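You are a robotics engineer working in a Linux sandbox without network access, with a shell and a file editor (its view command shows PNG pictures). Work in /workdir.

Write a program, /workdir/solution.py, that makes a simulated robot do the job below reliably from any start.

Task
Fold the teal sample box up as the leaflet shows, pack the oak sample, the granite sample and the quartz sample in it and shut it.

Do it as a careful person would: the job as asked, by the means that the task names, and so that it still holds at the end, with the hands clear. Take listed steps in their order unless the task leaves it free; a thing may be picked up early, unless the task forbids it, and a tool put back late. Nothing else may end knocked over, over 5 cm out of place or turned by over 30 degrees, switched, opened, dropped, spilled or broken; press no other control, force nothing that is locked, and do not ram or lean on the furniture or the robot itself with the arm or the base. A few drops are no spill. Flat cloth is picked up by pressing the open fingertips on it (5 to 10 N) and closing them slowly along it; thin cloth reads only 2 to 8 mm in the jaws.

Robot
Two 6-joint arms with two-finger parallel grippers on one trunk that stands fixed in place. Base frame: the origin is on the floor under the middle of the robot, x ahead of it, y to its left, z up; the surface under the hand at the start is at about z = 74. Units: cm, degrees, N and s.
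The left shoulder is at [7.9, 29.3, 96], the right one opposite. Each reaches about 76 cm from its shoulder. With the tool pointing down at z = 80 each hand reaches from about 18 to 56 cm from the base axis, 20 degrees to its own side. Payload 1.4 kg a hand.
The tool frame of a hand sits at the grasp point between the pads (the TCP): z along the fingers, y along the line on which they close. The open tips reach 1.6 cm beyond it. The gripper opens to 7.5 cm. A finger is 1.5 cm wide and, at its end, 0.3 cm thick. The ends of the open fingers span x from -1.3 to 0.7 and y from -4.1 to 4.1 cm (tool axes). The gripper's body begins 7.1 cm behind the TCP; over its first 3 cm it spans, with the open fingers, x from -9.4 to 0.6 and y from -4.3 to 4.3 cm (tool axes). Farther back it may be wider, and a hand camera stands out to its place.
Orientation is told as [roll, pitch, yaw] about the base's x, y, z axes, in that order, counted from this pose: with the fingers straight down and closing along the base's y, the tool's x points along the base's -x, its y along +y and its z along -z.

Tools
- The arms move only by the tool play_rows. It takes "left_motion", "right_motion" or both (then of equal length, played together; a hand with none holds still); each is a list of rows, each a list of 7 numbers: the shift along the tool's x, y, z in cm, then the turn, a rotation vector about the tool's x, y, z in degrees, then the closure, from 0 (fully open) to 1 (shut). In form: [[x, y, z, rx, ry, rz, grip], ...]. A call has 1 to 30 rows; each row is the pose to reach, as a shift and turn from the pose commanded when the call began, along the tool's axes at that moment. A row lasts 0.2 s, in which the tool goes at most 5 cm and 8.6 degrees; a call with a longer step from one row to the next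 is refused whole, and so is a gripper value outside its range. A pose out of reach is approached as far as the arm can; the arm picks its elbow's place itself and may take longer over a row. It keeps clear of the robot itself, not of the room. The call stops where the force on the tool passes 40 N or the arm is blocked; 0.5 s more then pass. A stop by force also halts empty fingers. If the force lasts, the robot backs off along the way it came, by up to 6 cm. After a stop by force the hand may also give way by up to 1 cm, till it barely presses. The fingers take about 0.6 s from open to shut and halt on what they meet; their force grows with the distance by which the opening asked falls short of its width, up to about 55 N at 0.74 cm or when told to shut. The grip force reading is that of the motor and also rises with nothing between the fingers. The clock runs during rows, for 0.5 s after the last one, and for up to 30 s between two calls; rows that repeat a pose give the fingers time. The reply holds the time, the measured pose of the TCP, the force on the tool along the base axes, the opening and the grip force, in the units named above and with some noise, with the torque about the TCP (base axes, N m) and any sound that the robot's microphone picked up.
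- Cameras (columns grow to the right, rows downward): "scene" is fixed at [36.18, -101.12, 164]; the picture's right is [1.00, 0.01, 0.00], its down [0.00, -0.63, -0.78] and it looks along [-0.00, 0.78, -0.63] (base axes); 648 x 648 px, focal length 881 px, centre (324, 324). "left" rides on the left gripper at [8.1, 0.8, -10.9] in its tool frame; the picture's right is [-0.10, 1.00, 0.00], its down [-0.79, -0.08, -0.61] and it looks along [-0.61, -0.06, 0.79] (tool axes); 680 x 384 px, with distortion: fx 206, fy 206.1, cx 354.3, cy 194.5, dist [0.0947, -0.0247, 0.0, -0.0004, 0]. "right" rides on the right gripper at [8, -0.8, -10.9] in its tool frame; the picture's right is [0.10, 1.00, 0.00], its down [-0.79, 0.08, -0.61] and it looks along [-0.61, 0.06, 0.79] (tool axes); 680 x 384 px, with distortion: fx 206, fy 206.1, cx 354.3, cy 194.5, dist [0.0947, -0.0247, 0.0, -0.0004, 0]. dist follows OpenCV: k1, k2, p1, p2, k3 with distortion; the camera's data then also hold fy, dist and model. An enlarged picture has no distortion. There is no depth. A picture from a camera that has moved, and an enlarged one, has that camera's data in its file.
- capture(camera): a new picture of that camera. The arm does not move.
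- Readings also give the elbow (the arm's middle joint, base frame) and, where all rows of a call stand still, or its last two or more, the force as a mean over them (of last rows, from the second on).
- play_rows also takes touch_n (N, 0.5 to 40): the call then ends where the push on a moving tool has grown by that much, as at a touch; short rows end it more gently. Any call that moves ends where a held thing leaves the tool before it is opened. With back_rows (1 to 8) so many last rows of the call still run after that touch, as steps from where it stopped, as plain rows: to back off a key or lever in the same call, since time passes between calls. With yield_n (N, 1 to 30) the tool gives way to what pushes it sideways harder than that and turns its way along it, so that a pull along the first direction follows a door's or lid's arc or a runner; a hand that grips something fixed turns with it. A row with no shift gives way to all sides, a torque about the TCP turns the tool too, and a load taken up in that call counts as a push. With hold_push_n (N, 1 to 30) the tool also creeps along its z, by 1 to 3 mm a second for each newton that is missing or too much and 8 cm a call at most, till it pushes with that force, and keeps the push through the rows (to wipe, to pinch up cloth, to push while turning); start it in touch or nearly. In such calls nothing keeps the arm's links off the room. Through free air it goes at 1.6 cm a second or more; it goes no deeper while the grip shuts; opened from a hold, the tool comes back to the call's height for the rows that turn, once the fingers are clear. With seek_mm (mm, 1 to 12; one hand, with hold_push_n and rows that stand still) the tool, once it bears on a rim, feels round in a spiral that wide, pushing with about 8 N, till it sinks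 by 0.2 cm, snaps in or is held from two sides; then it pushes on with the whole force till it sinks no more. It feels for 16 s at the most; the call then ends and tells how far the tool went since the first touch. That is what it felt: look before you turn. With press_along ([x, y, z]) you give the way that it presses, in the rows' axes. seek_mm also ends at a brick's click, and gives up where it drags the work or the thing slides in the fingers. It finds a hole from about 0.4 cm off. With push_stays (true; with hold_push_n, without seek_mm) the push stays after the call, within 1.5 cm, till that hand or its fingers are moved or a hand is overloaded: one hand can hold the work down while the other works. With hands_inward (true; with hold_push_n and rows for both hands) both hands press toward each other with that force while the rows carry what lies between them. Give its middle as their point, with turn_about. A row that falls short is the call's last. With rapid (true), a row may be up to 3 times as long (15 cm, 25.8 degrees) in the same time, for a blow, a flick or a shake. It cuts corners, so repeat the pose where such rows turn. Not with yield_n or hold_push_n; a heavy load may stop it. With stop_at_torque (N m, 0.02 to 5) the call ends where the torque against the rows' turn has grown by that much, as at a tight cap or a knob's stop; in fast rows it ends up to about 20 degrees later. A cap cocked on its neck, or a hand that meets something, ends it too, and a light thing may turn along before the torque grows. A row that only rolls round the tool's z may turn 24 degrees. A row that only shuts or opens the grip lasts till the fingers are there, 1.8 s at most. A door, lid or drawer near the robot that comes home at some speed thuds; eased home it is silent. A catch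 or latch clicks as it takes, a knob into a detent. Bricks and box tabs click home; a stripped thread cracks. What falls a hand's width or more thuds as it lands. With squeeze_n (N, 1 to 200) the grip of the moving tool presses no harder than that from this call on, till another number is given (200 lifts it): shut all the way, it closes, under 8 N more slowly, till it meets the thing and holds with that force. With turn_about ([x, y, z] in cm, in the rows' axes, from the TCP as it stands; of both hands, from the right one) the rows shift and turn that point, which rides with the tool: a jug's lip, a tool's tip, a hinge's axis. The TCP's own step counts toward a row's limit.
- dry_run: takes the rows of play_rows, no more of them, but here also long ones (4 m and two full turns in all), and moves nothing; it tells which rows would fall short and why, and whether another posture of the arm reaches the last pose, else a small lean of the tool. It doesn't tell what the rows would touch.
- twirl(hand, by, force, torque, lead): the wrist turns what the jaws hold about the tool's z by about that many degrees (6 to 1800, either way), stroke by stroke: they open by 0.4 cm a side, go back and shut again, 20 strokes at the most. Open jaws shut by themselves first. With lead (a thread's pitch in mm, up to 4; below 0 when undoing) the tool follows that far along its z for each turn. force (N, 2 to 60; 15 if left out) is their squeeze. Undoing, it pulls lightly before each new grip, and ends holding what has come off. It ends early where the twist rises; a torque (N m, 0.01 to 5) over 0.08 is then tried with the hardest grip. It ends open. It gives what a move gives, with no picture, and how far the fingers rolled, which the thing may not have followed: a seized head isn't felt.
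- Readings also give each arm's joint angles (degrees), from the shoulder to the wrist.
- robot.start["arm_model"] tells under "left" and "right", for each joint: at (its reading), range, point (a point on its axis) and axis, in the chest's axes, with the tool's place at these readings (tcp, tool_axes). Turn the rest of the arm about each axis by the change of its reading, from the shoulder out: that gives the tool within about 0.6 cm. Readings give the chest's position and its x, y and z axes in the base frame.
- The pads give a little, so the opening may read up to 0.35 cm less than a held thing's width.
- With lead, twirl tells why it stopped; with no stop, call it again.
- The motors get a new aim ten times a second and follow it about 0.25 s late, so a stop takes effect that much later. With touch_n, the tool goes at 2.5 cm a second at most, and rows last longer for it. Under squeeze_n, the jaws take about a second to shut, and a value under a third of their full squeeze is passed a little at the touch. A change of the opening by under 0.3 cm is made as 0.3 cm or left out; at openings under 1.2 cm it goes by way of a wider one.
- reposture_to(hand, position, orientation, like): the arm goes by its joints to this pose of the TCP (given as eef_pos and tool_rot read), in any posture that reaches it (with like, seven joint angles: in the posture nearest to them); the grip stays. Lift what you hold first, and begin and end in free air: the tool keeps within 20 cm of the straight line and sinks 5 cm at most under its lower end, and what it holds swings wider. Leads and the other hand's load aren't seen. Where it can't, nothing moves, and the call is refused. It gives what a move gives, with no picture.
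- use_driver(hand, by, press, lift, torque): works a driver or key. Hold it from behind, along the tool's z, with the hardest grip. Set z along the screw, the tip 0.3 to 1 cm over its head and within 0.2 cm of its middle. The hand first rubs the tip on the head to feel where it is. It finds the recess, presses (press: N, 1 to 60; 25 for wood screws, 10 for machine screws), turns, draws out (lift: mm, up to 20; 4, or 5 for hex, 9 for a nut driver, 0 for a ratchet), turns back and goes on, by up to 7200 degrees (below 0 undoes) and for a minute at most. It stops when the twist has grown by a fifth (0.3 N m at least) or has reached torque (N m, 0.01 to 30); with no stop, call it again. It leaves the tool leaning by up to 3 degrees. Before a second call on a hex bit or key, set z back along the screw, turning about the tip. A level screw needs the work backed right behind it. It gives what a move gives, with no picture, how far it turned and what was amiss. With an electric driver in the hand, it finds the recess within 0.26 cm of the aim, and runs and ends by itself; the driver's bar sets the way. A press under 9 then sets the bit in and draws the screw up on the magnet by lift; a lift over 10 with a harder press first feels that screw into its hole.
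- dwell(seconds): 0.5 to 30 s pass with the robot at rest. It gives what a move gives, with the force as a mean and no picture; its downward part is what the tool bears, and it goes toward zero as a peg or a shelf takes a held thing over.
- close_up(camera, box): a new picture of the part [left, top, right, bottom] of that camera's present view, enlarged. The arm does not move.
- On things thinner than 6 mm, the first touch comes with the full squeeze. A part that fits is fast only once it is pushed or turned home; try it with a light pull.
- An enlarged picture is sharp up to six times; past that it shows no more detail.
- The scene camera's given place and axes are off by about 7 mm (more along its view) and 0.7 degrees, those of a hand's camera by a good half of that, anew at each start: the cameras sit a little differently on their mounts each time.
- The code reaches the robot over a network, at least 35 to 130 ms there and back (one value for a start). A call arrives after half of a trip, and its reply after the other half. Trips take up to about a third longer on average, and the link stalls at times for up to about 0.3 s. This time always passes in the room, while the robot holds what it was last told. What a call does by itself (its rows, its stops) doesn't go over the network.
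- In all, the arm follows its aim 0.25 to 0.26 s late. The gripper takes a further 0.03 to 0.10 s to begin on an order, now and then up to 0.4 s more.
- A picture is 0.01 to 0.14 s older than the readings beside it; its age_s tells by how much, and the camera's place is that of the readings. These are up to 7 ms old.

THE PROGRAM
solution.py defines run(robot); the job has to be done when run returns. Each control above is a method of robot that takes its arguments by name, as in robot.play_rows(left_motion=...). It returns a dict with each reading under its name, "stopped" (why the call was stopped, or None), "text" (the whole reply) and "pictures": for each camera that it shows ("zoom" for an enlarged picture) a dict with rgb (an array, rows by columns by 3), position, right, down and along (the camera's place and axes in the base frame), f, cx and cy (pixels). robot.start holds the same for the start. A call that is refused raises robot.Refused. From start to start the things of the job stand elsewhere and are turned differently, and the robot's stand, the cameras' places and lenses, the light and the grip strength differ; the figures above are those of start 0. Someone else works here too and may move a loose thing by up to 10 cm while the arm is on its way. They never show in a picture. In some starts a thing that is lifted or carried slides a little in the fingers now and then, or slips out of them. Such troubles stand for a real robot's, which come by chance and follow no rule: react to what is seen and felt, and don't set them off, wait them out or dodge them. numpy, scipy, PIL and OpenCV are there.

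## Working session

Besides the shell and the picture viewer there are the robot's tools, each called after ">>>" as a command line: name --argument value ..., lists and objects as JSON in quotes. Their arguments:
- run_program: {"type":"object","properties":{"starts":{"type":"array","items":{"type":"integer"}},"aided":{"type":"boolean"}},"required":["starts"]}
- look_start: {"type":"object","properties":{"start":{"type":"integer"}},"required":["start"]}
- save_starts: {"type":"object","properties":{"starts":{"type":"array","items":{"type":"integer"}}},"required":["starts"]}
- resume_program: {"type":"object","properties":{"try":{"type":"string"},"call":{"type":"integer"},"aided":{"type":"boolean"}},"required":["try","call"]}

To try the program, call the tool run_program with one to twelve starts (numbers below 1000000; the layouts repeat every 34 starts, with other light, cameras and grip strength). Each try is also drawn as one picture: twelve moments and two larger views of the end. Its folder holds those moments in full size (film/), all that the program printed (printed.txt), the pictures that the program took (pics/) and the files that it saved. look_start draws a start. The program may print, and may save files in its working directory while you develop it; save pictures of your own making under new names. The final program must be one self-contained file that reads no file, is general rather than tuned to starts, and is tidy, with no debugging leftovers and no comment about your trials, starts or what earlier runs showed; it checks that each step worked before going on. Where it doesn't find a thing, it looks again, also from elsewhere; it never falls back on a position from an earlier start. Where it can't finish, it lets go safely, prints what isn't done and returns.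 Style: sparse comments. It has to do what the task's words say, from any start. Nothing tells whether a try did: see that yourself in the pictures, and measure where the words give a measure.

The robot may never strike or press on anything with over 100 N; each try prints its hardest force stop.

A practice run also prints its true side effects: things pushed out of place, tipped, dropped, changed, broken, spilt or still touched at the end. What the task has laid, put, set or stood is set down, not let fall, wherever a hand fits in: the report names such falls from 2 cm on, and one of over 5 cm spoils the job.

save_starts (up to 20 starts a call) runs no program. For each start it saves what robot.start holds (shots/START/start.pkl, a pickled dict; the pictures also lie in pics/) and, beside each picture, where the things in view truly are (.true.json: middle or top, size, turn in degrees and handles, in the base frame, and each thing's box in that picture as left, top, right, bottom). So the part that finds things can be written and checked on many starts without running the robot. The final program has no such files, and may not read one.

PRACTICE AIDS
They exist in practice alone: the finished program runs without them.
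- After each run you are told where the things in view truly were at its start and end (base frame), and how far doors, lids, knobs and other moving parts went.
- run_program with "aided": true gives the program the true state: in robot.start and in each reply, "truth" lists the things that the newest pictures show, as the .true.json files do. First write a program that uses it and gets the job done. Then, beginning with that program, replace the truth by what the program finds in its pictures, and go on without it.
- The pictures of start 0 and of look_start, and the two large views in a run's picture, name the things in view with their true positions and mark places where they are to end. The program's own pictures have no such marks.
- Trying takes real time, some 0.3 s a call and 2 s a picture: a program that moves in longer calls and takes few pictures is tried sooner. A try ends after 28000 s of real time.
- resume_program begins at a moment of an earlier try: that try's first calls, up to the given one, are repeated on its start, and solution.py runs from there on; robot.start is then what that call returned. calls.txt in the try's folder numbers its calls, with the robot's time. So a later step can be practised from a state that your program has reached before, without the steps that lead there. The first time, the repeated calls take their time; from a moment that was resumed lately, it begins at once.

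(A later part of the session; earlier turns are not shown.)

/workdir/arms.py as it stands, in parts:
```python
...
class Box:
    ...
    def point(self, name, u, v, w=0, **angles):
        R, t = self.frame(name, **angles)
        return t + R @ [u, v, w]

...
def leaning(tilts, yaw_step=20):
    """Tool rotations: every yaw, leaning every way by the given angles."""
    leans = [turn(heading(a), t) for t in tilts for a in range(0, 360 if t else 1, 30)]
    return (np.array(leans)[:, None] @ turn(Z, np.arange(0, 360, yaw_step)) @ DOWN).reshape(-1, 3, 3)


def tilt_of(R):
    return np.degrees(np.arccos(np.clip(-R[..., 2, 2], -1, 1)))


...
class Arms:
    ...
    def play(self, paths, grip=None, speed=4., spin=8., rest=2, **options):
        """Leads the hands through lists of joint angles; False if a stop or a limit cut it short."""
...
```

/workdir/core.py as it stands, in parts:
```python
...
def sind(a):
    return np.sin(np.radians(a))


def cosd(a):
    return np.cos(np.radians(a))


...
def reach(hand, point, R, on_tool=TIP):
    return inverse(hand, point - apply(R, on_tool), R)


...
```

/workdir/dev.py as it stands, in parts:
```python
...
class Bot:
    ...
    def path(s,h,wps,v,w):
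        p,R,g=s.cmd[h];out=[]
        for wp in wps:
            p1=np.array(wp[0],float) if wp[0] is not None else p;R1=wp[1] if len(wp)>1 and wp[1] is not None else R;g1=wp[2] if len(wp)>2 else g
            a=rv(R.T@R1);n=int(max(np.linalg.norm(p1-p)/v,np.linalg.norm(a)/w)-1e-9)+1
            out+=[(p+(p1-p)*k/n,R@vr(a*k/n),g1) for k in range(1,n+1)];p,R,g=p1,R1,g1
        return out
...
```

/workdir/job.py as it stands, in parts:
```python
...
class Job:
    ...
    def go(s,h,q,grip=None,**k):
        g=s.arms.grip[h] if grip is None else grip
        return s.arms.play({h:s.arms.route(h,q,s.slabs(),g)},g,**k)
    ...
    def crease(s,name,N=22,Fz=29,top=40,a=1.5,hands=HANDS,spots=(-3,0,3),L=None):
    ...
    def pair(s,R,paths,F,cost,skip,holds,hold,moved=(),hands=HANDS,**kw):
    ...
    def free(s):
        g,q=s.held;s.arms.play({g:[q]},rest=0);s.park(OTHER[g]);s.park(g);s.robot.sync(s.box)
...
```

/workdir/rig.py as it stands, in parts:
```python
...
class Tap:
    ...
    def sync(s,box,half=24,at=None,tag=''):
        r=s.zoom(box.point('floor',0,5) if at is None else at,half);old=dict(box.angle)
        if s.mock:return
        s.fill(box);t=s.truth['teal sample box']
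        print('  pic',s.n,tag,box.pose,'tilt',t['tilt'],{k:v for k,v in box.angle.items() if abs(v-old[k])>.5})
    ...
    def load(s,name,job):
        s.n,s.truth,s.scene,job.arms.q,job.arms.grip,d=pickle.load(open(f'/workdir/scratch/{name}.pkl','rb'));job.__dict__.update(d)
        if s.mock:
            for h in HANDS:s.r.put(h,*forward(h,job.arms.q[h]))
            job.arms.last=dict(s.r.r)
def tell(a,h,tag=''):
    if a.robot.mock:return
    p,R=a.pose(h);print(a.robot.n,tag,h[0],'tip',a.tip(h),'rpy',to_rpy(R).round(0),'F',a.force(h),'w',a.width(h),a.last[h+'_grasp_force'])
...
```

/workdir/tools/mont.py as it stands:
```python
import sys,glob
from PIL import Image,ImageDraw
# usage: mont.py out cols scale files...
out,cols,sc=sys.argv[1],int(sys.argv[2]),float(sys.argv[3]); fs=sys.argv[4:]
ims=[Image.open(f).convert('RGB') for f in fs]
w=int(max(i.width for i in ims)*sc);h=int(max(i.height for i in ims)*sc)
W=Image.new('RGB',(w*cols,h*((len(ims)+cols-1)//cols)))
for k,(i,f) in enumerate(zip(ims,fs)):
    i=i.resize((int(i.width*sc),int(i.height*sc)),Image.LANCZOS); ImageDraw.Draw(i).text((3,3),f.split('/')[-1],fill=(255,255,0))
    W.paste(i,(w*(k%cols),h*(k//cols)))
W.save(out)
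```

>>> resume_program --try "030_start2" --call 90 --aided true

```text
start 2: the program ran to its end; ended at 263 s after 31 calls; force stops 0; side effects: none; picture: runs/031_start2/film.png
truly, at the start (base frame, cm): teal sample box middle [38.0, 2.9, 74.1], turned 4.0 degrees; oak sample middle [39.7, 46.0, 75.0], turned 92.0 degrees; teal sample box inside top [37.9, 3.1, 74.3], turned 4.0 degrees; granite sample middle [36.8, -26.3, 75.0], turned 143.0 degrees; quartz sample middle [57.8, -21.0, 75.0], turned -96.0 degrees; teal sample box left front ear middle [26.6, -8.6, 74.1], turned to -0.0 degrees (shut 90.0, open 0.0); teal sample box left back ear middle [25.2, 12.6, 74.1], turned to 0.0 degrees (shut 90.0, open 0.0); teal sample box back wall middle [37.2, 13.5, 74.1], turned to -0.0 degrees (shut 90.0, open 0.0); teal sample box inner wall middle [39.1, -13.2, 74.1], turned to -0.0 degrees (shut 90.0, open 0.0); teal sample box wall top middle [38.9, -10.4, 74.1], turned to -0.0 degrees (shut 90.0, open 0.0); teal sample box front wall middle [38.7, -7.7, 74.1], turned to -0.0 degrees (shut 90.0, open 0.0); teal sample box left side middle [25.9, 2.1, 74.1], turned to 0.0 degrees (shut 90.0, open 0.0); teal sample box left lid wing middle [25.4, 23.2, 74.1], turned to 0.0 degrees (shut 90.0, open 0.0); teal sample box lid middle [36.5, 23.6, 74.1], turned to 0.0 degrees (shut 90.0, open 0.0); teal sample box right back ear middle [49.3, 14.3, 74.1], turned to 0.0 degrees (shut 90.0, open 0.0); teal sample box right lid wing middle [47.6, 24.7, 74.1], turned to 0.0 degrees (shut 90.0, open 0.0)
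truly, at the end (base frame, cm): teal sample box middle [40.1, 2.5, 74.2], turned 3.0 degrees; oak sample middle [39.7, 46.0, 75.0], turned 92.0 degrees; teal sample box inside top [40.1, 2.7, 74.3], turned 3.0 degrees; granite sample middle [36.8, -26.3, 75.0], turned 143.0 degrees; quartz sample middle [57.8, -21.0, 75.0], turned -96.0 degrees; teal sample box lid flap middle [38.7, 32.8, 74.2], turned to 0.0 degrees (shut 90.0, open 0.0); teal sample box left lid wing middle [28.1, 23.0, 74.2], turned to 0.0 degrees (shut 90.0, open 0.0); teal sample box lid middle [39.1, 23.2, 74.1], turned to 0.0 degrees (shut 90.0, open 0.0); teal sample box left back ear middle [28.8, 12.5, 76.3], turned to -3.6 degrees (shut 90.0, open 0.0); teal sample box inner wall middle [40.6, -8.2, 81.4], turned to 31.0 degrees (shut 90.0, open 0.0); teal sample box right lid wing middle [50.2, 24.0, 74.2], turned to 0.0 degrees (shut 90.0, open 0.0); teal sample box back wall middle [39.6, 13.1, 74.1], turned to -0.0 degrees (shut 90.0, open 0.0); teal sample box wall top middle [40.6, -8.3, 78.7], turned to 5.9 degrees (shut 90.0, open 0.0); teal sample box left front ear middle [32.5, -6.1, 77.6], turned to 81.8 degrees (shut 90.0, open 0.0); teal sample box right back ear middle [50.5, 13.6, 76.3], turned to -6.0 degrees (shut 90.0, open 0.0); teal sample box front wall middle [40.6, -6.9, 76.3], turned to 58.7 degrees (shut 90.0, open 0.0)
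truly, parts that move: teal sample box left front ear turns from 90 (shut) to 0 (open) degrees: -0 at the start, -16.2 to 152 on the way, 81.8 at the end; teal sample box left back ear turns from 90 (shut) to 0 (open) degrees: 0 at the start, -16.1 to 0 on the way, -3.6 at the end; teal sample box back wall turns from 90 (shut) to 0 (open) degrees: -0 at the start, -0.5 to 0.6 on the way, -0 at the end; teal sample box inner wall turns from 90 (shut) to 0 (open) degrees: -0 at the start, -0 to 56.2 on the way, 31 at the end; teal sample box wall top turns from 90 (shut) to 0 (open) degrees: -0 at the start, -0 to 18.2 on the way, 5.9 at the end; teal sample box front wall turns from 90 (shut) to 0 (open) degrees: -0 at the start, -0.1 to 105 on the way, 58.7 at the end; teal sample box left side turns from 90 (shut) to 0 (open) degrees: 0 at the start, 0 to 142.3 on the way, 65.9 at the end; teal sample box left lid wing turns from 90 (shut) to 0 (open) degrees: 0 at the start, 0 to 0 on the way, 0 at the end
crease wall top right flip -1 phi 15.0 margin 2.3
93 cop -1.6 r -2.0 r tip [ 38.9 -14.8  73.8] rpy [ -0. -12.   3.] F [-0.4 -0.8 24.5] w 7.47 0.0
94 clamp r tip [ 39.  -14.5  73.9] rpy [  0. -12.   3.] F [-1.1 -0.7 24.8] w 5.39 14.7
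95 rolled r tip [ 39.4 -13.1  76.5] rpy [-52.  -7.  13.] F [ 2.3 -1.5 25. ] w 4.62 13.5
  pic 96  [40.1  2.1  3. ] tilt 0 {'wall top': 2.0, 'inner wall': 51.9}
  !! 97 ['stopped in row 3 (right hand): the held thing left the tool; the commanded pose is now the measured one']
  pic 101  [40.1  2.2  3. ] tilt 0 {'wall top': -0.0, 'inner wall': 23.4}
CHECKPOINT a3b call 101
roll
 pair right [ 41.2 -17.9  74.1] [35. -0.  3.] margin 2.3 holder [39.8  8.2 74.3] [-0.  0. 60.] 2.8
103 hold l tip [39.1  8.9 73.9] rpy [ 2. -1. 59.] F [-1.3  1.3 17.3] w 0.0 37.8
105 down r tip [ 41.5 -18.1  74.2] rpy [34. -0.  3.] F [-0.1 -0.3  0.6] w 0.0 42.2
106 pusher [ 40.7 -11.   80.5] want [ 40.8 -10.8  81.5] r tip [ 40.7 -11.   80.5] rpy [35.  0.  3.] F [ 0.4 -2.  -1.7] w 0.0 42.6
  pic 107  [40.1  2.2  3. ] tilt 1 {'front wall': 34.9, 'wall top': 8.3, 'inner wall': 38.3, 'back wall': 0.6}
108 pusher [ 41.  -10.4  81.8] want [ 40.8 -10.8  81.5] r tip [ 41.1 -12.9  80.1] rpy [35. -0.  3.] F [-0.8 -1.4  0.4] w 6.01 0.0
  pic 109  [40.1  2.2  3. ] tilt 0 {'front wall': 43.1, 'wall top': 7.6, 'inner wall': 37.0, 'back wall': 0.0}
110 pusher [40.  -1.9 80.1] want [40.3 -1.8 79.2] r tip [40.2 -4.3 78.3] rpy [36.  0.  3.] F [-1.2 -2.6  6.6] w 6.04 0.9
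  pic 111  [40.1  2.2  3. ] tilt 0 {'left side': 70.9, 'left front ear': 115.7, 'right front ear': 118.0, 'front wall': 97.6, 'wall top': 14.1, 'inner wall': 51.8}
112 pusher [40.1 -2.3 79.7] want [40.4 -2.6 77. ] r tip [40.1 -4.  78.8] rpy [30.  2.  3.] F [-2.1 -6.9 15.1] w 4.03 2.6
  pic 113  [40.1  2.2  3. ] tilt 0 {'left side': 71.7, 'right side': 71.2, 'left front ear': 118.1, 'right front ear': 119.0, 'wall top': 14.7, 'inner wall': 56.2}
114 pusher [40.4 -3.8 79.4] want [40.5 -5.  75.5] r tip [40.4 -4.3 79.4] rpy [2. 0. 3.] F [-2.  -2.4 17.7] w 0.0 41.8
  pic 115  [40.1  2.2  3. ] tilt 0 {'left side': 69.3, 'right side': 69.9, 'left front ear': 146.6, 'right front ear': 148.6, 'front wall': 104.3, 'wall top': 18.2, 'inner wall': 53.3}
CHECKPOINT a4 call 115
  pic 121  [40.1  2.5  3. ] tilt 0 {'left side': 65.9, 'right side': 66.3, 'left front ear': 81.8, 'right front ear': 83.6, 'front wall': 58.7, 'wall top': 5.9, 'inner wall': 31.0}
```

```bash
cd /workdir/runs/031_start2/pics; python /workdir/tools/mont.py /workdir/scratch/m0.png 3 0.7 $(ls *zoom.png | tail -7 | head -6)
```

```text
(no output)
```

View /workdir/scratch/m0.png

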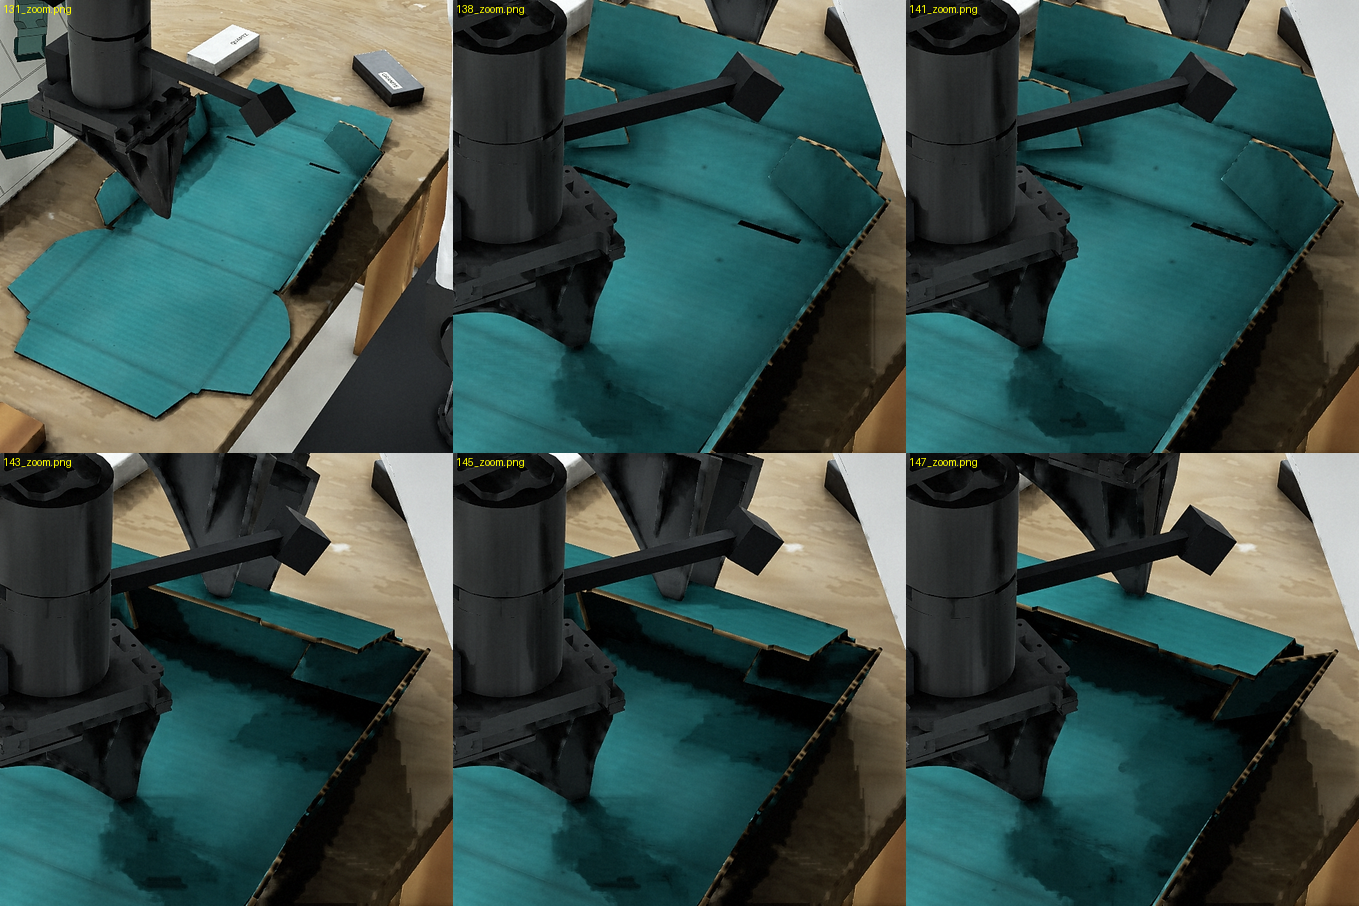

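```bash
cd /workdir
cat > solution.py <<'E'
import sys;sys.path.insert(0,'/workdir')
from job import *
def run(robot):
    robot=Tap(robot);j=Job(robot);robot.load('a1',j);b=j.box;A=j.arms
    fl=lambda us,vs:[b.point('floor',u,v,.15) for u in us for v in vs]
    name='right side';H,e,n,m=b.crease(name);r=3.9
    th=np.array([70,90,110,130,145,152,158,164,170]);d=np.outer(cosd(th),n)+np.outer(sind(th),m);nrm=np.outer(sind(th),n)-np.outer(cosd(th),m)
    tips=H+d*r+nrm*.45;F=-np.outer([0,1.5,3.5,4.5,3,2,1,0,0],n)-np.outer([0,0,2,6,12,17,22,27,32],m)
    R=leaning([0,8,16]);R=R[R[:,:,0]@n<.25]
    f,pts=j.pair(R,[(0,tips)],F,tilt_of(R)/50,[name,'right front ear','right back ear'],fl([-6],[0]),12);h=f.hand
    j.go(h,f.q[0],1,rest=0);A.play({h:f.command[1:4]},speed=1.5)
    for i in range(4,9):
        A.play({h:f.command[i:i+1]},speed=1);tell(A,h,'want %s'%pts[i]);robot.sync(b,14,H)
    A.play({h:list(f.q[::-1][1:-1])+[reach(h,pts[0]+Z*5,f.R[0])]},speed=2,rest=0);j.free()
E
python rig.py 2
```

```text
 pair left [48.2  3.4 77.7] [-0.  0. 60.] margin 3.6 holder [30.8  2.5 74.3] [-13.  -7.  61.] 2.4
mock done 0 s
```

>>> resume_program --try "029_start2" --call 49 --aided true

```text
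start 2: the program ran to its end; ended at 136 s after 19 calls; force stops 0; side effects: none; picture: runs/032_start2/film.png
truly, at the start (base frame, cm): teal sample box middle [38.0, 2.9, 74.1], turned 4.0 degrees; oak sample middle [39.7, 46.0, 75.0], turned 92.0 degrees; teal sample box inside top [37.9, 3.1, 74.3], turned 4.0 degrees; granite sample middle [36.8, -26.3, 75.0], turned 143.0 degrees; quartz sample middle [57.8, -21.0, 75.0], turned -96.0 degrees; teal sample box left front ear middle [26.6, -8.6, 74.1], turned to -0.0 degrees (shut 90.0, open 0.0); teal sample box left back ear middle [25.2, 12.6, 74.1], turned to 0.0 degrees (shut 90.0, open 0.0); teal sample box back wall middle [37.2, 13.5, 74.1], turned to -0.0 degrees (shut 90.0, open 0.0); teal sample box inner wall middle [39.1, -13.2, 74.1], turned to -0.0 degrees (shut 90.0, open 0.0); teal sample box wall top middle [38.9, -10.4, 74.1], turned to -0.0 degrees (shut 90.0, open 0.0); teal sample box front wall middle [38.7, -7.7, 74.1], turned to -0.0 degrees (shut 90.0, open 0.0); teal sample box left side middle [25.9, 2.1, 74.1], turned to 0.0 degrees (shut 90.0, open 0.0); teal sample box left lid wing middle [25.4, 23.2, 74.1], turned to 0.0 degrees (shut 90.0, open 0.0); teal sample box lid middle [36.5, 23.6, 74.1], turned to 0.0 degrees (shut 90.0, open 0.0); teal sample box right back ear middle [49.3, 14.3, 74.1], turned to 0.0 degrees (shut 90.0, open 0.0); teal sample box right lid wing middle [47.6, 24.7, 74.1], turned to 0.0 degrees (shut 90.0, open 0.0)
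truly, at the end (base frame, cm): teal sample box middle [36.8, 2.8, 74.2], turned 3.0 degrees; oak sample middle [39.7, 46.0, 75.0], turned 92.0 degrees; teal sample box inside top [36.8, 3.0, 74.3], turned 3.0 degrees; granite sample middle [36.8, -26.3, 75.0], turned 143.0 degrees; quartz sample middle [57.8, -21.0, 75.0], turned -96.0 degrees; teal sample box lid flap middle [35.0, 33.2, 74.1], turned to 0.0 degrees (shut 90.0, open 0.0); teal sample box lid middle [35.6, 23.5, 74.2], turned to -0.0 degrees (shut 90.0, open 0.0); teal sample box left lid wing middle [24.5, 23.2, 74.2], turned to -0.0 degrees (shut 90.0, open 0.0); teal sample box right lid wing middle [46.7, 24.5, 74.2], turned to 0.0 degrees (shut 90.0, open 0.0); teal sample box back wall middle [36.2, 13.4, 74.2], turned to 0.0 degrees (shut 90.0, open 0.0); teal sample box inner wall middle [37.8, -13.3, 74.2], turned to -0.0 degrees (shut 90.0, open 0.0); teal sample box left back ear middle [24.3, 12.7, 75.1], turned to 0.0 degrees (shut 90.0, open 0.0); teal sample box right back ear middle [47.5, 13.3, 76.7], turned to -42.5 degrees (shut 90.0, open 0.0); teal sample box wall top middle [37.6, -10.6, 74.2], turned to -0.0 degrees (shut 90.0, open 0.0); teal sample box left front ear middle [25.5, -8.6, 75.1], turned to 0.2 degrees (shut 90.0, open 0.0); teal sample box front wall middle [37.4, -7.8, 74.2], turned to 0.1 degrees (shut 90.0, open 0.0)
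truly, parts that move: teal sample box left front ear turns from 90 (shut) to 0 (open) degrees: -0 at the start, -0 to 0.2 on the way, 0.2 at the end; teal sample box left back ear turns from 90 (shut) to 0 (open) degrees: 0 at the start, 0 to 0 on the way, 0 at the end; teal sample box back wall turns from 90 (shut) to 0 (open) degrees: -0 at the start, -0 to -0 on the way, 0 at the end; teal sample box inner wall turns from 90 (shut) to 0 (open) degrees: -0 at the start, -0 to -0 on the way, -0 at the end; teal sample box wall top turns from 90 (shut) to 0 (open) degrees: -0 at the start, -0 to -0 on the way, -0 at the end; teal sample box front wall turns from 90 (shut) to 0 (open) degrees: -0 at the start, -0 to 0.1 on the way, 0.1 at the end; teal sample box left side turns from 90 (shut) to 0 (open) degrees: 0 at the start, 0 to 21.9 on the way, 21.9 at the end; teal sample box left lid wing turns from 90 (shut) to 0 (open) degrees: 0 at the start, 0 to 0 on the way, -0 at the end
 pair left [48.2  3.4 77.7] [-0.  0. 60.] margin 3.6 holder [30.8  2.5 74.3] [-13.  -7.  61.] 2.4
51 hold r tip [30.1  2.2 74.3] rpy [-12.  -6.  60.] F [-0.8 -0.6 12. ] w 0.0 42.5
54 want [43.5  3.2 76.8] l tip [43.7  3.7 76.1] rpy [ 1. -0. 60.] F [ 4.8  0.1 11.4] w 0.0 42.0
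  pic 55  [36.8  2.8  3. ] tilt 0 {'right side': 144.1, 'right front ear': -21.3, 'right back ear': -21.3}
56 want [43.2  3.1 76.4] l tip [43.6  3.8 75.9] rpy [ 0. -0. 61.] F [ 2.9  0.9 14.7] w 0.0 42.4
  pic 57  [36.8  2.8  3. ] tilt 0 {'right side': 147.0, 'right front ear': -28.2, 'right back ear': -28.2}
58 want [43.   3.1 76. ] l tip [43.4  3.8 75.4] rpy [ 0. -0. 61.] F [ 1.8  0.6 18.9] w 0.0 42.3
  pic 59  [36.8  2.8  3. ] tilt 0 {'right side': 155.5, 'right front ear': -57.4, 'right back ear': -57.3}
60 want [42.8  3.1 75.7] l tip [43.1  3.9 74.8] rpy [ 0. -1. 61.] F [ 1.5  1.1 24. ] w 0.0 42.0
  pic 61  [36.8  2.8  3. ] tilt 0 {'right side': 161.1, 'right front ear': -78.6, 'right back ear': -78.5}
62 want [42.7  3.1 75.3] l tip [42.9  4.  74.3] rpy [ 1. -1. 61.] F [ 0.9  1.4 29.2] w 0.0 42.7
  pic 63  [36.8  2.8  3. ] tilt 0 {}
  pic 68  [36.8  2.8  3. ] tilt 0 {'right side': 94.5, 'right front ear': -42.5, 'right back ear': -42.5}
```

```bash
cd /workdir; ls; wc -l core.py arms.py job.py rig.py solution.py
```

```text
__pycache__
ak.py
arms.py
core.py
dev.py
job.py
kin.py
lib.py
log.pkl
mock.py
pics
probes.pkl
rig.py
runs
scratch
shots
solution.py
start0
tools
  135 core.py
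  189 arms.py
  117 job.py
   64 rig.py
   14 solution.py
  519 total
```

```bash
cd /workdir; cat core.py arms.py
```

```text
import numpy as np
from scipy.spatial.transform import Rotation

HANDS = ('left', 'right')
OTHER = {'left': 'right', 'right': 'left'}
SHOULDER = {'left': np.array([6, 30, 96.]), 'right': np.array([6, -30, 96.])}
X, Y, Z = np.eye(3)
DOWN = np.diag([-1., 1., -1.])
TABLE = 74.0
LINKS = 2.0, 26.4, 25.22, 7.35
WRIST = np.array([-4.4, 0, -16.63])
Q_MIN = np.radians([-140, -88, 0, -74, -88, -118])
Q_MAX = np.radians([140, 118, 161, 101.5, 88, 118])
STIFFNESS = np.array([8000, 8000, 8000, 1000, 1000, 1000.])
TIP = np.array([0, 0, 1.6])


def dot(a, b):
    return (a * b).sum(-1)


def norm(a):
    return np.linalg.norm(a, axis=-1)


def apply(R, v):
    return (R @ np.asarray(v, float)[..., None])[..., 0]


def turn(axis, degrees):
    w = np.asarray(axis, float) * np.asarray(degrees, float)[..., None]
    return Rotation.from_rotvec(w.reshape(-1, 3), degrees=True).as_matrix().reshape(w.shape + (3,))


def rotvec(R):
    return Rotation.from_matrix(R).as_rotvec(degrees=True)


def heading(degrees):
    a = np.radians(degrees)
    return np.stack([np.cos(a), np.sin(a), 0 * a], -1)


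def sind(a):
    return np.sin(np.radians(a))


def cosd(a):
    return np.cos(np.radians(a))


def inverse(hand, p, R):
    """Joint angles for tool poses; a negative elbow angle means out of reach."""
    off, upper, fore, short = LINKS
    w = p + R @ WRIST - SHOULDER[hand]
    a = np.arctan2(w[..., 1], w[..., 0])
    out, side, z = heading(np.degrees(a)), heading(np.degrees(a) + 90), R[..., 2]
    t = np.arctan2(dot(z, out), z[..., 2]) % (2 * np.pi)
    axis = np.cross(out * np.sin(t)[..., None] + Z * np.cos(t)[..., None], side)
    r, h = dot(w, out) - short * np.sin(t) - off, w[..., 2] - short * np.cos(t)
    c = (r * r + h * h - upper ** 2 - fore ** 2) / (2 * upper * fore)
    b = np.arccos(np.clip(c, -1, 1))
    s = np.arctan2(r, h) - np.arctan2(fore * np.sin(b), upper + fore * np.cos(b))
    return np.stack([a, s, b - np.maximum(c - 1, 0), t - s - b, -np.arcsin(np.clip(dot(z, side), -1, 1)),
                     np.arctan2(dot(R[..., 1], axis), -dot(R[..., 0], axis))], -1)


def chain(hand, q):
    """Tool position and rotation, and the joints' points and axes."""
    off, upper, fore, short = LINKS
    out, side = heading(np.degrees(q[..., 0])), heading(np.degrees(q[..., 0]) + 90)
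    pitch = np.cumsum(q[..., 1:4], -1)[..., None]
    d = out[..., None, :] * np.sin(pitch) + Z * np.cos(pitch)
    root = SHOULDER[hand] + off * out
    elbow = root + upper * d[..., 0, :]
    bend = elbow + fore * d[..., 1, :]
    wrist = bend + short * d[..., 2, :]
    axis = np.cross(d[..., 2, :], side)
    z = d[..., 2, :] * np.cos(q[..., 4:5]) - side * np.sin(q[..., 4:5])
    w, c, s = np.cross(z, axis), np.cos(q[..., 5:]), np.sin(q[..., 5:])
    R = np.stack([-axis * c - w * s, axis * s - w * c, z], -1)
    points = np.stack([SHOULDER[hand] + 0 * out, root, elbow, bend, wrist, wrist], -2)
    return wrist - R @ WRIST, R, points, np.stack([Z + 0 * out, side, side, side, -axis, z], -2)


def forward(hand, q):
    return chain(hand, q)[:2]


def reach(hand, point, R, on_tool=TIP):
    return inverse(hand, point - apply(R, on_tool), R)


def loaded(hand, q, point, force):
    """The command that makes the soft arm exert a force at a point while it stands at q."""
    _, _, points, axes = chain(hand, q)
    torque = np.cross(np.asarray(point)[..., None, :] - points, np.asarray(force, float)[..., None, :])
    return q + dot(torque, axes) / STIFFNESS


def slack(q):
    room = np.degrees(np.minimum(q - Q_MIN, Q_MAX - q))
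    room[..., 2] = (room[..., 2] - 12) / 2
    return room.min(-1)


def row_of_balls(a, b, count, radius):
    return np.c_[np.linspace(a, b, count), np.full(count, radius)]


FINGER = np.vstack([row_of_balls([0, .2, 1.2], [-.3, 1, -5], 4, .56), row_of_balls([-8.5, 1, -5.5], [-2.4, .6, -1.3], 3, .56)])
BODY = np.vstack([row_of_balls([-1.2, s, -8.6], [-7.6, s, -8.6], 3, .7) for s in (3.26, -3.26)]
                 + [row_of_balls([-4.4, 0, -10], [-4.4, 0, -17], 3, .8), row_of_balls([10.4, 0, -8.6], [1, 0, -12.5], 4, .75)])
RADII = np.r_[FINGER[:, 3], FINGER[:, 3], BODY[:, 3], 3.7, 3.8, 5, [3.3] * 6]


def balls(hand, q, grip):
    p, R, points, axes = chain(hand, q)
    finger = FINGER[:, :3] + 3.75 * (1 - grip) * Y
    on_tool = np.vstack([finger, finger * [1, -1, 1], BODY[:, :3]])
    elbow, bend, wrist = (points[..., i, :] for i in (2, 3, 4))
    arm = [wrist - 6.37 * axes[..., 4, :], wrist - 1.69 * axes[..., 4, :], bend]
    arm += [elbow + (bend - elbow) * s for s in np.linspace(0, .85, 6)]
    return np.concatenate([p[..., None, :] + on_tool @ np.swapaxes(R, -1, -2), np.stack(arm, -2)], -2)


def trunk_gap(B):
    return (np.hypot(np.maximum(B[..., 0] - 19.87, 0), np.maximum(np.abs(B[..., 2] - 83.9) - 4.25, 0)) - RADII + .67).min(-1)


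def arm_gap(A, B):
    """Least gap between each set of balls in A and all the sets in B."""
    B, radii = B.reshape(-1, 3), np.tile(RADII, B.size // 3 // len(RADII))
    square = dot(A, A)[..., None] + dot(B, B) - 2 * A @ B.T
    return ((np.sqrt(np.maximum(square, 0)) - radii).min(-1) - RADII).min(-1)
from core import *

CARD = 0.3
# name: parent, middle of the crease and outward heading on the flat blank, length, extent along the crease
PANELS = {
    'floor': (None, (0, -8.15), 90, 16.3, 9.65),
    'left side': ('floor', (-9.65, 0), 180, 4.95, 7.81),
    'right side': ('floor', (9.65, 0), 0, 4.95, 7.81),
    'left front ear': ('left side', (-12.17, -7.81), -90, 6.1, 2.28),
    'right front ear': ('right side', (12.17, -7.81), -90, 6.1, 2.28),
    'left back ear': ('left side', (-12.17, 7.81), 90, 5.7, 2.28),
    'right back ear': ('right side', (12.17, 7.81), 90, 5.7, 2.28),
    'front wall': ('floor', (0, -8.15), -90, 4.92, 9.6),
    'wall top': ('front wall', (0, -13.07), -90, .68, 9.3),
    'inner wall': ('wall top', (0, -13.75), -90, 4.8, 9.3),
    'back wall': ('floor', (0, 8.15), 90, 4.91, 9.6),
    'lid': ('back wall', (0, 13.06), 90, 15.29, 9.21),
    'left lid wing': ('lid', (-9.21, 21), 180, 4.1, 6.5),
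    'right lid wing': ('lid', (9.21, 21), 0, 4.1, 6.5),
    'lid flap': ('lid', (0, 28.35), 90, 4.05, 8.6),
}


class Box:
    def __init__(self, x, y, yaw):
        self.pose = np.array([x, y, yaw], float)
        self.angle = dict.fromkeys(PANELS, 0.)

    def frame(self, name, **angles):
        """Rotation and shift that carry a panel from the flat blank to the room."""
        parent, middle, out = PANELS[name][:3]
        if parent is None:
            return turn(Z, self.pose[2]), np.array([*self.pose[:2], TABLE + CARD / 2])
        R, t = self.frame(parent, **angles)
        fold, middle = turn(heading(out - 90), angles.get(name, self.angle[name])), np.array([*middle, 0])
        return R @ fold, t + R @ (middle - fold @ middle)

    def point(self, name, u, v, w=0, **angles):
        R, t = self.frame(name, **angles)
        return t + R @ [u, v, w]

    def crease(self, name, **angles):
        """Middle of a panel's crease, its axis, and the parent's outward direction and inner normal."""
        parent, middle, out = PANELS[name][:3]
        R, t = self.frame(parent, **angles)
        return t + R @ [*middle, 0], R @ heading(out - 90), R @ heading(out), R[:, 2]

    def slabs(self, skip=(), **angles):
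        found = []
        for name, (_, middle, out, length, half) in PANELS.items():
            if name not in skip:
                R, t = self.frame(name, **angles)
                centre = t + R @ ([*middle, 0] + heading(out) * length / 2)
                axes, size = R @ turn(Z, out), np.array([length / 2, half, CARD / 2])
                if centre[2] + np.abs(axes[2]) @ size > TABLE + .6:
                    found.append((centre, axes, size))
        return found


def room_gap(B, slabs):
    gap = (B[..., 2] - TABLE - RADII)[..., BULK].min(-1)
    for centre, axes, size in slabs:
        d = np.abs((B - centre) @ axes) - size
        gap = np.minimum(gap, (norm(np.maximum(d, 0)) + np.minimum(d.max(-1), 0) - RADII).min(-1))
    return gap


BULK = np.ones(len(RADII), bool)
BULK[[0, 1, 6, 7, 8, 13]] = False


def leaning(tilts, yaw_step=20):
    """Tool rotations: every yaw, leaning every way by the given angles."""
    leans = [turn(heading(a), t) for t in tilts for a in range(0, 360 if t else 1, 30)]
    return (np.array(leans)[:, None] @ turn(Z, np.arange(0, 360, yaw_step)) @ DOWN).reshape(-1, 3, 3)


def tilt_of(R):
    return np.degrees(np.arccos(np.clip(-R[..., 2, 2], -1, 1)))


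class Stroke:
    """The best of many ways to lead a point of the tool along a path."""

    def __init__(self, hand, rotations, points, forces=(0, 0, 0), on_tool=TIP, grip=1, cost=0, slabs=(), avoid=None):
        points = np.asarray(points, float)
        R = rotations if rotations.ndim == 4 else rotations[:, None]
        q = reach(hand, points, R + np.zeros(points.shape + (3,)), on_tool)
        command = loaded(hand, q, points, np.broadcast_to(forces, points.shape))
        margin = np.minimum(slack(q), slack(command)).min(-1) / 4
        cost = cost + 0 * margin
        keep = np.argsort(cost - np.minimum(margin, 2))[:300]
        q, command, margin, cost = q[keep], command[keep], margin[keep], cost[keep]
        true, told = balls(hand, q, grip), balls(hand, command, grip)
        margin = np.minimum(margin, np.minimum(trunk_gap(told) + .5, room_gap(true, slabs) + 1).min(-1))
        if avoid is not None:
            margin = np.minimum(margin, np.minimum(arm_gap(true, avoid[0]), arm_gap(told, avoid[1])).min(-1) - .5)
        score = np.minimum(margin, 2) + 3 * np.minimum(margin - 1, 0) - cost
        i = np.argmax(score)
        self.hand, self.grip, self.score, self.margin, self.choice = hand, grip, score[i], margin[i], keep[i]
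        self.q, self.command, self.swept = q[i], command[i], (true[i], told[i])
        self.R = forward(hand, self.q)[1]


class Arms:
    def __init__(self, robot):
        self.robot, self.last = robot, robot.start
        self.q = {h: self.measured(h) for h in HANDS}
        self.grip = dict.fromkeys(HANDS, 0.)

    def pose(self, hand):
        R = Rotation.from_euler('xyz', self.last[hand + '_tool_rot'], degrees=True).as_matrix() @ DOWN
        return np.array(self.last[hand + '_eef_pos']), R

    def measured(self, hand):
        return inverse(hand, *self.pose(hand))

    def tip(self, hand, on_tool=TIP):
        p, R = self.pose(hand)
        return p + R @ on_tool

    def force(self, hand):
        return np.array(self.last.get(hand + '_mean force', self.last[hand + '_wrist_force']))

    def width(self, hand):
        return self.last[hand + '_gripper_width']

    def steps(self, hand, path, grips, speed, spin):
        rows, now = [], np.r_[self.q[hand], self.grip[hand] if np.ndim(grips) else grips]
        for goal in np.c_[path, np.broadcast_to(grips, len(path))]:
            for count in range(1, 200):
                between = np.linspace(now, goal, count + 1)
                p, R = forward(hand, between[:, :6])
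                if norm(np.diff(p, axis=0)).max() <= speed and norm(rotvec(np.swapaxes(R[:-1], 1, 2) @ R[1:])).max() <= spin:
                    break
            rows += list(between[1:])
            now = goal
        return rows

    def play(self, paths, grip=None, speed=4., spin=8., rest=2, **options):
        """Leads the hands through lists of joint angles; False if a stop or a limit cut it short."""
        rows = {h: self.steps(h, path, self.grip[h] if grip is None else grip, speed, spin) for h, path in paths.items()}
        count = max(map(len, rows.values())) + rest
        rows = {h: np.array(r + r[-1:] * (count - len(r))) for h, r in rows.items()}
        for first in range(0, count, 30):
            part, motion = {h: r[first:first + 30] for h, r in rows.items()}, {}
            for h, r in part.items():
                (p0, R0), (p, R) = forward(h, self.q[h]), forward(h, r[:, :6])
                motion[h + '_motion'] = np.c_[(p - p0) @ R0, rotvec(R0.T @ R), r[:, 6].clip(0, 1)].tolist()
            self.last = self.robot.play_rows(**motion, **options)
            cut = self.last['stopped'] or 'short by' in self.last['text']
            for h, r in part.items():
                self.q[h], self.grip[h] = self.measured(h) if cut else r[-1, :6], r[-1, 6]
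            if cut:
                return False
        return True

    def jaws(self, hand, grip, rest=3, **options):
        return self.play({hand: [self.q[hand]]}, grip, rest=rest, **options)

    def raised(self, hand, q, height):
        p, R = forward(hand, q)
        for back in (0, 2, 4, 7):
            for rise in (height, .7 * height):
                up = inverse(hand, p + Z * rise - back * heading(np.degrees(q[0])), R)
                if slack(up) > 0:
                    return up
        return q

    def route(self, hand, goal, slabs, grip):
        """A free way through the air to a goal, coming down from above."""
        other = balls(OTHER[hand], self.q[OTHER[hand]], self.grip[OTHER[hand]])
        best = None
        for clear in (7, 12, 20):
            ends = [self.raised(hand, q, max(TABLE + clear - forward(hand, q)[0][2], 0)) for q in (self.q[hand], goal)]
            for via in ([], [park(hand)]):
                way = [ends[0], *via, ends[1]]
                B = balls(hand, np.concatenate([np.linspace(a, b, 14) for a, b in zip(way, way[1:])]), grip)
                gap = min(trunk_gap(B).min() + .5, room_gap(B, slabs).min() - .5, arm_gap(B, other).min() - .5)
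                if gap > 1:
                    return way + [goal]
                if best is None or gap > best[0]:
                    best = gap, way + [goal]
        return best[1]


def park(hand):
    side = 1 if hand == 'left' else -1
    return inverse(hand, np.array([33, side * 30, 94.]), DOWN)
```

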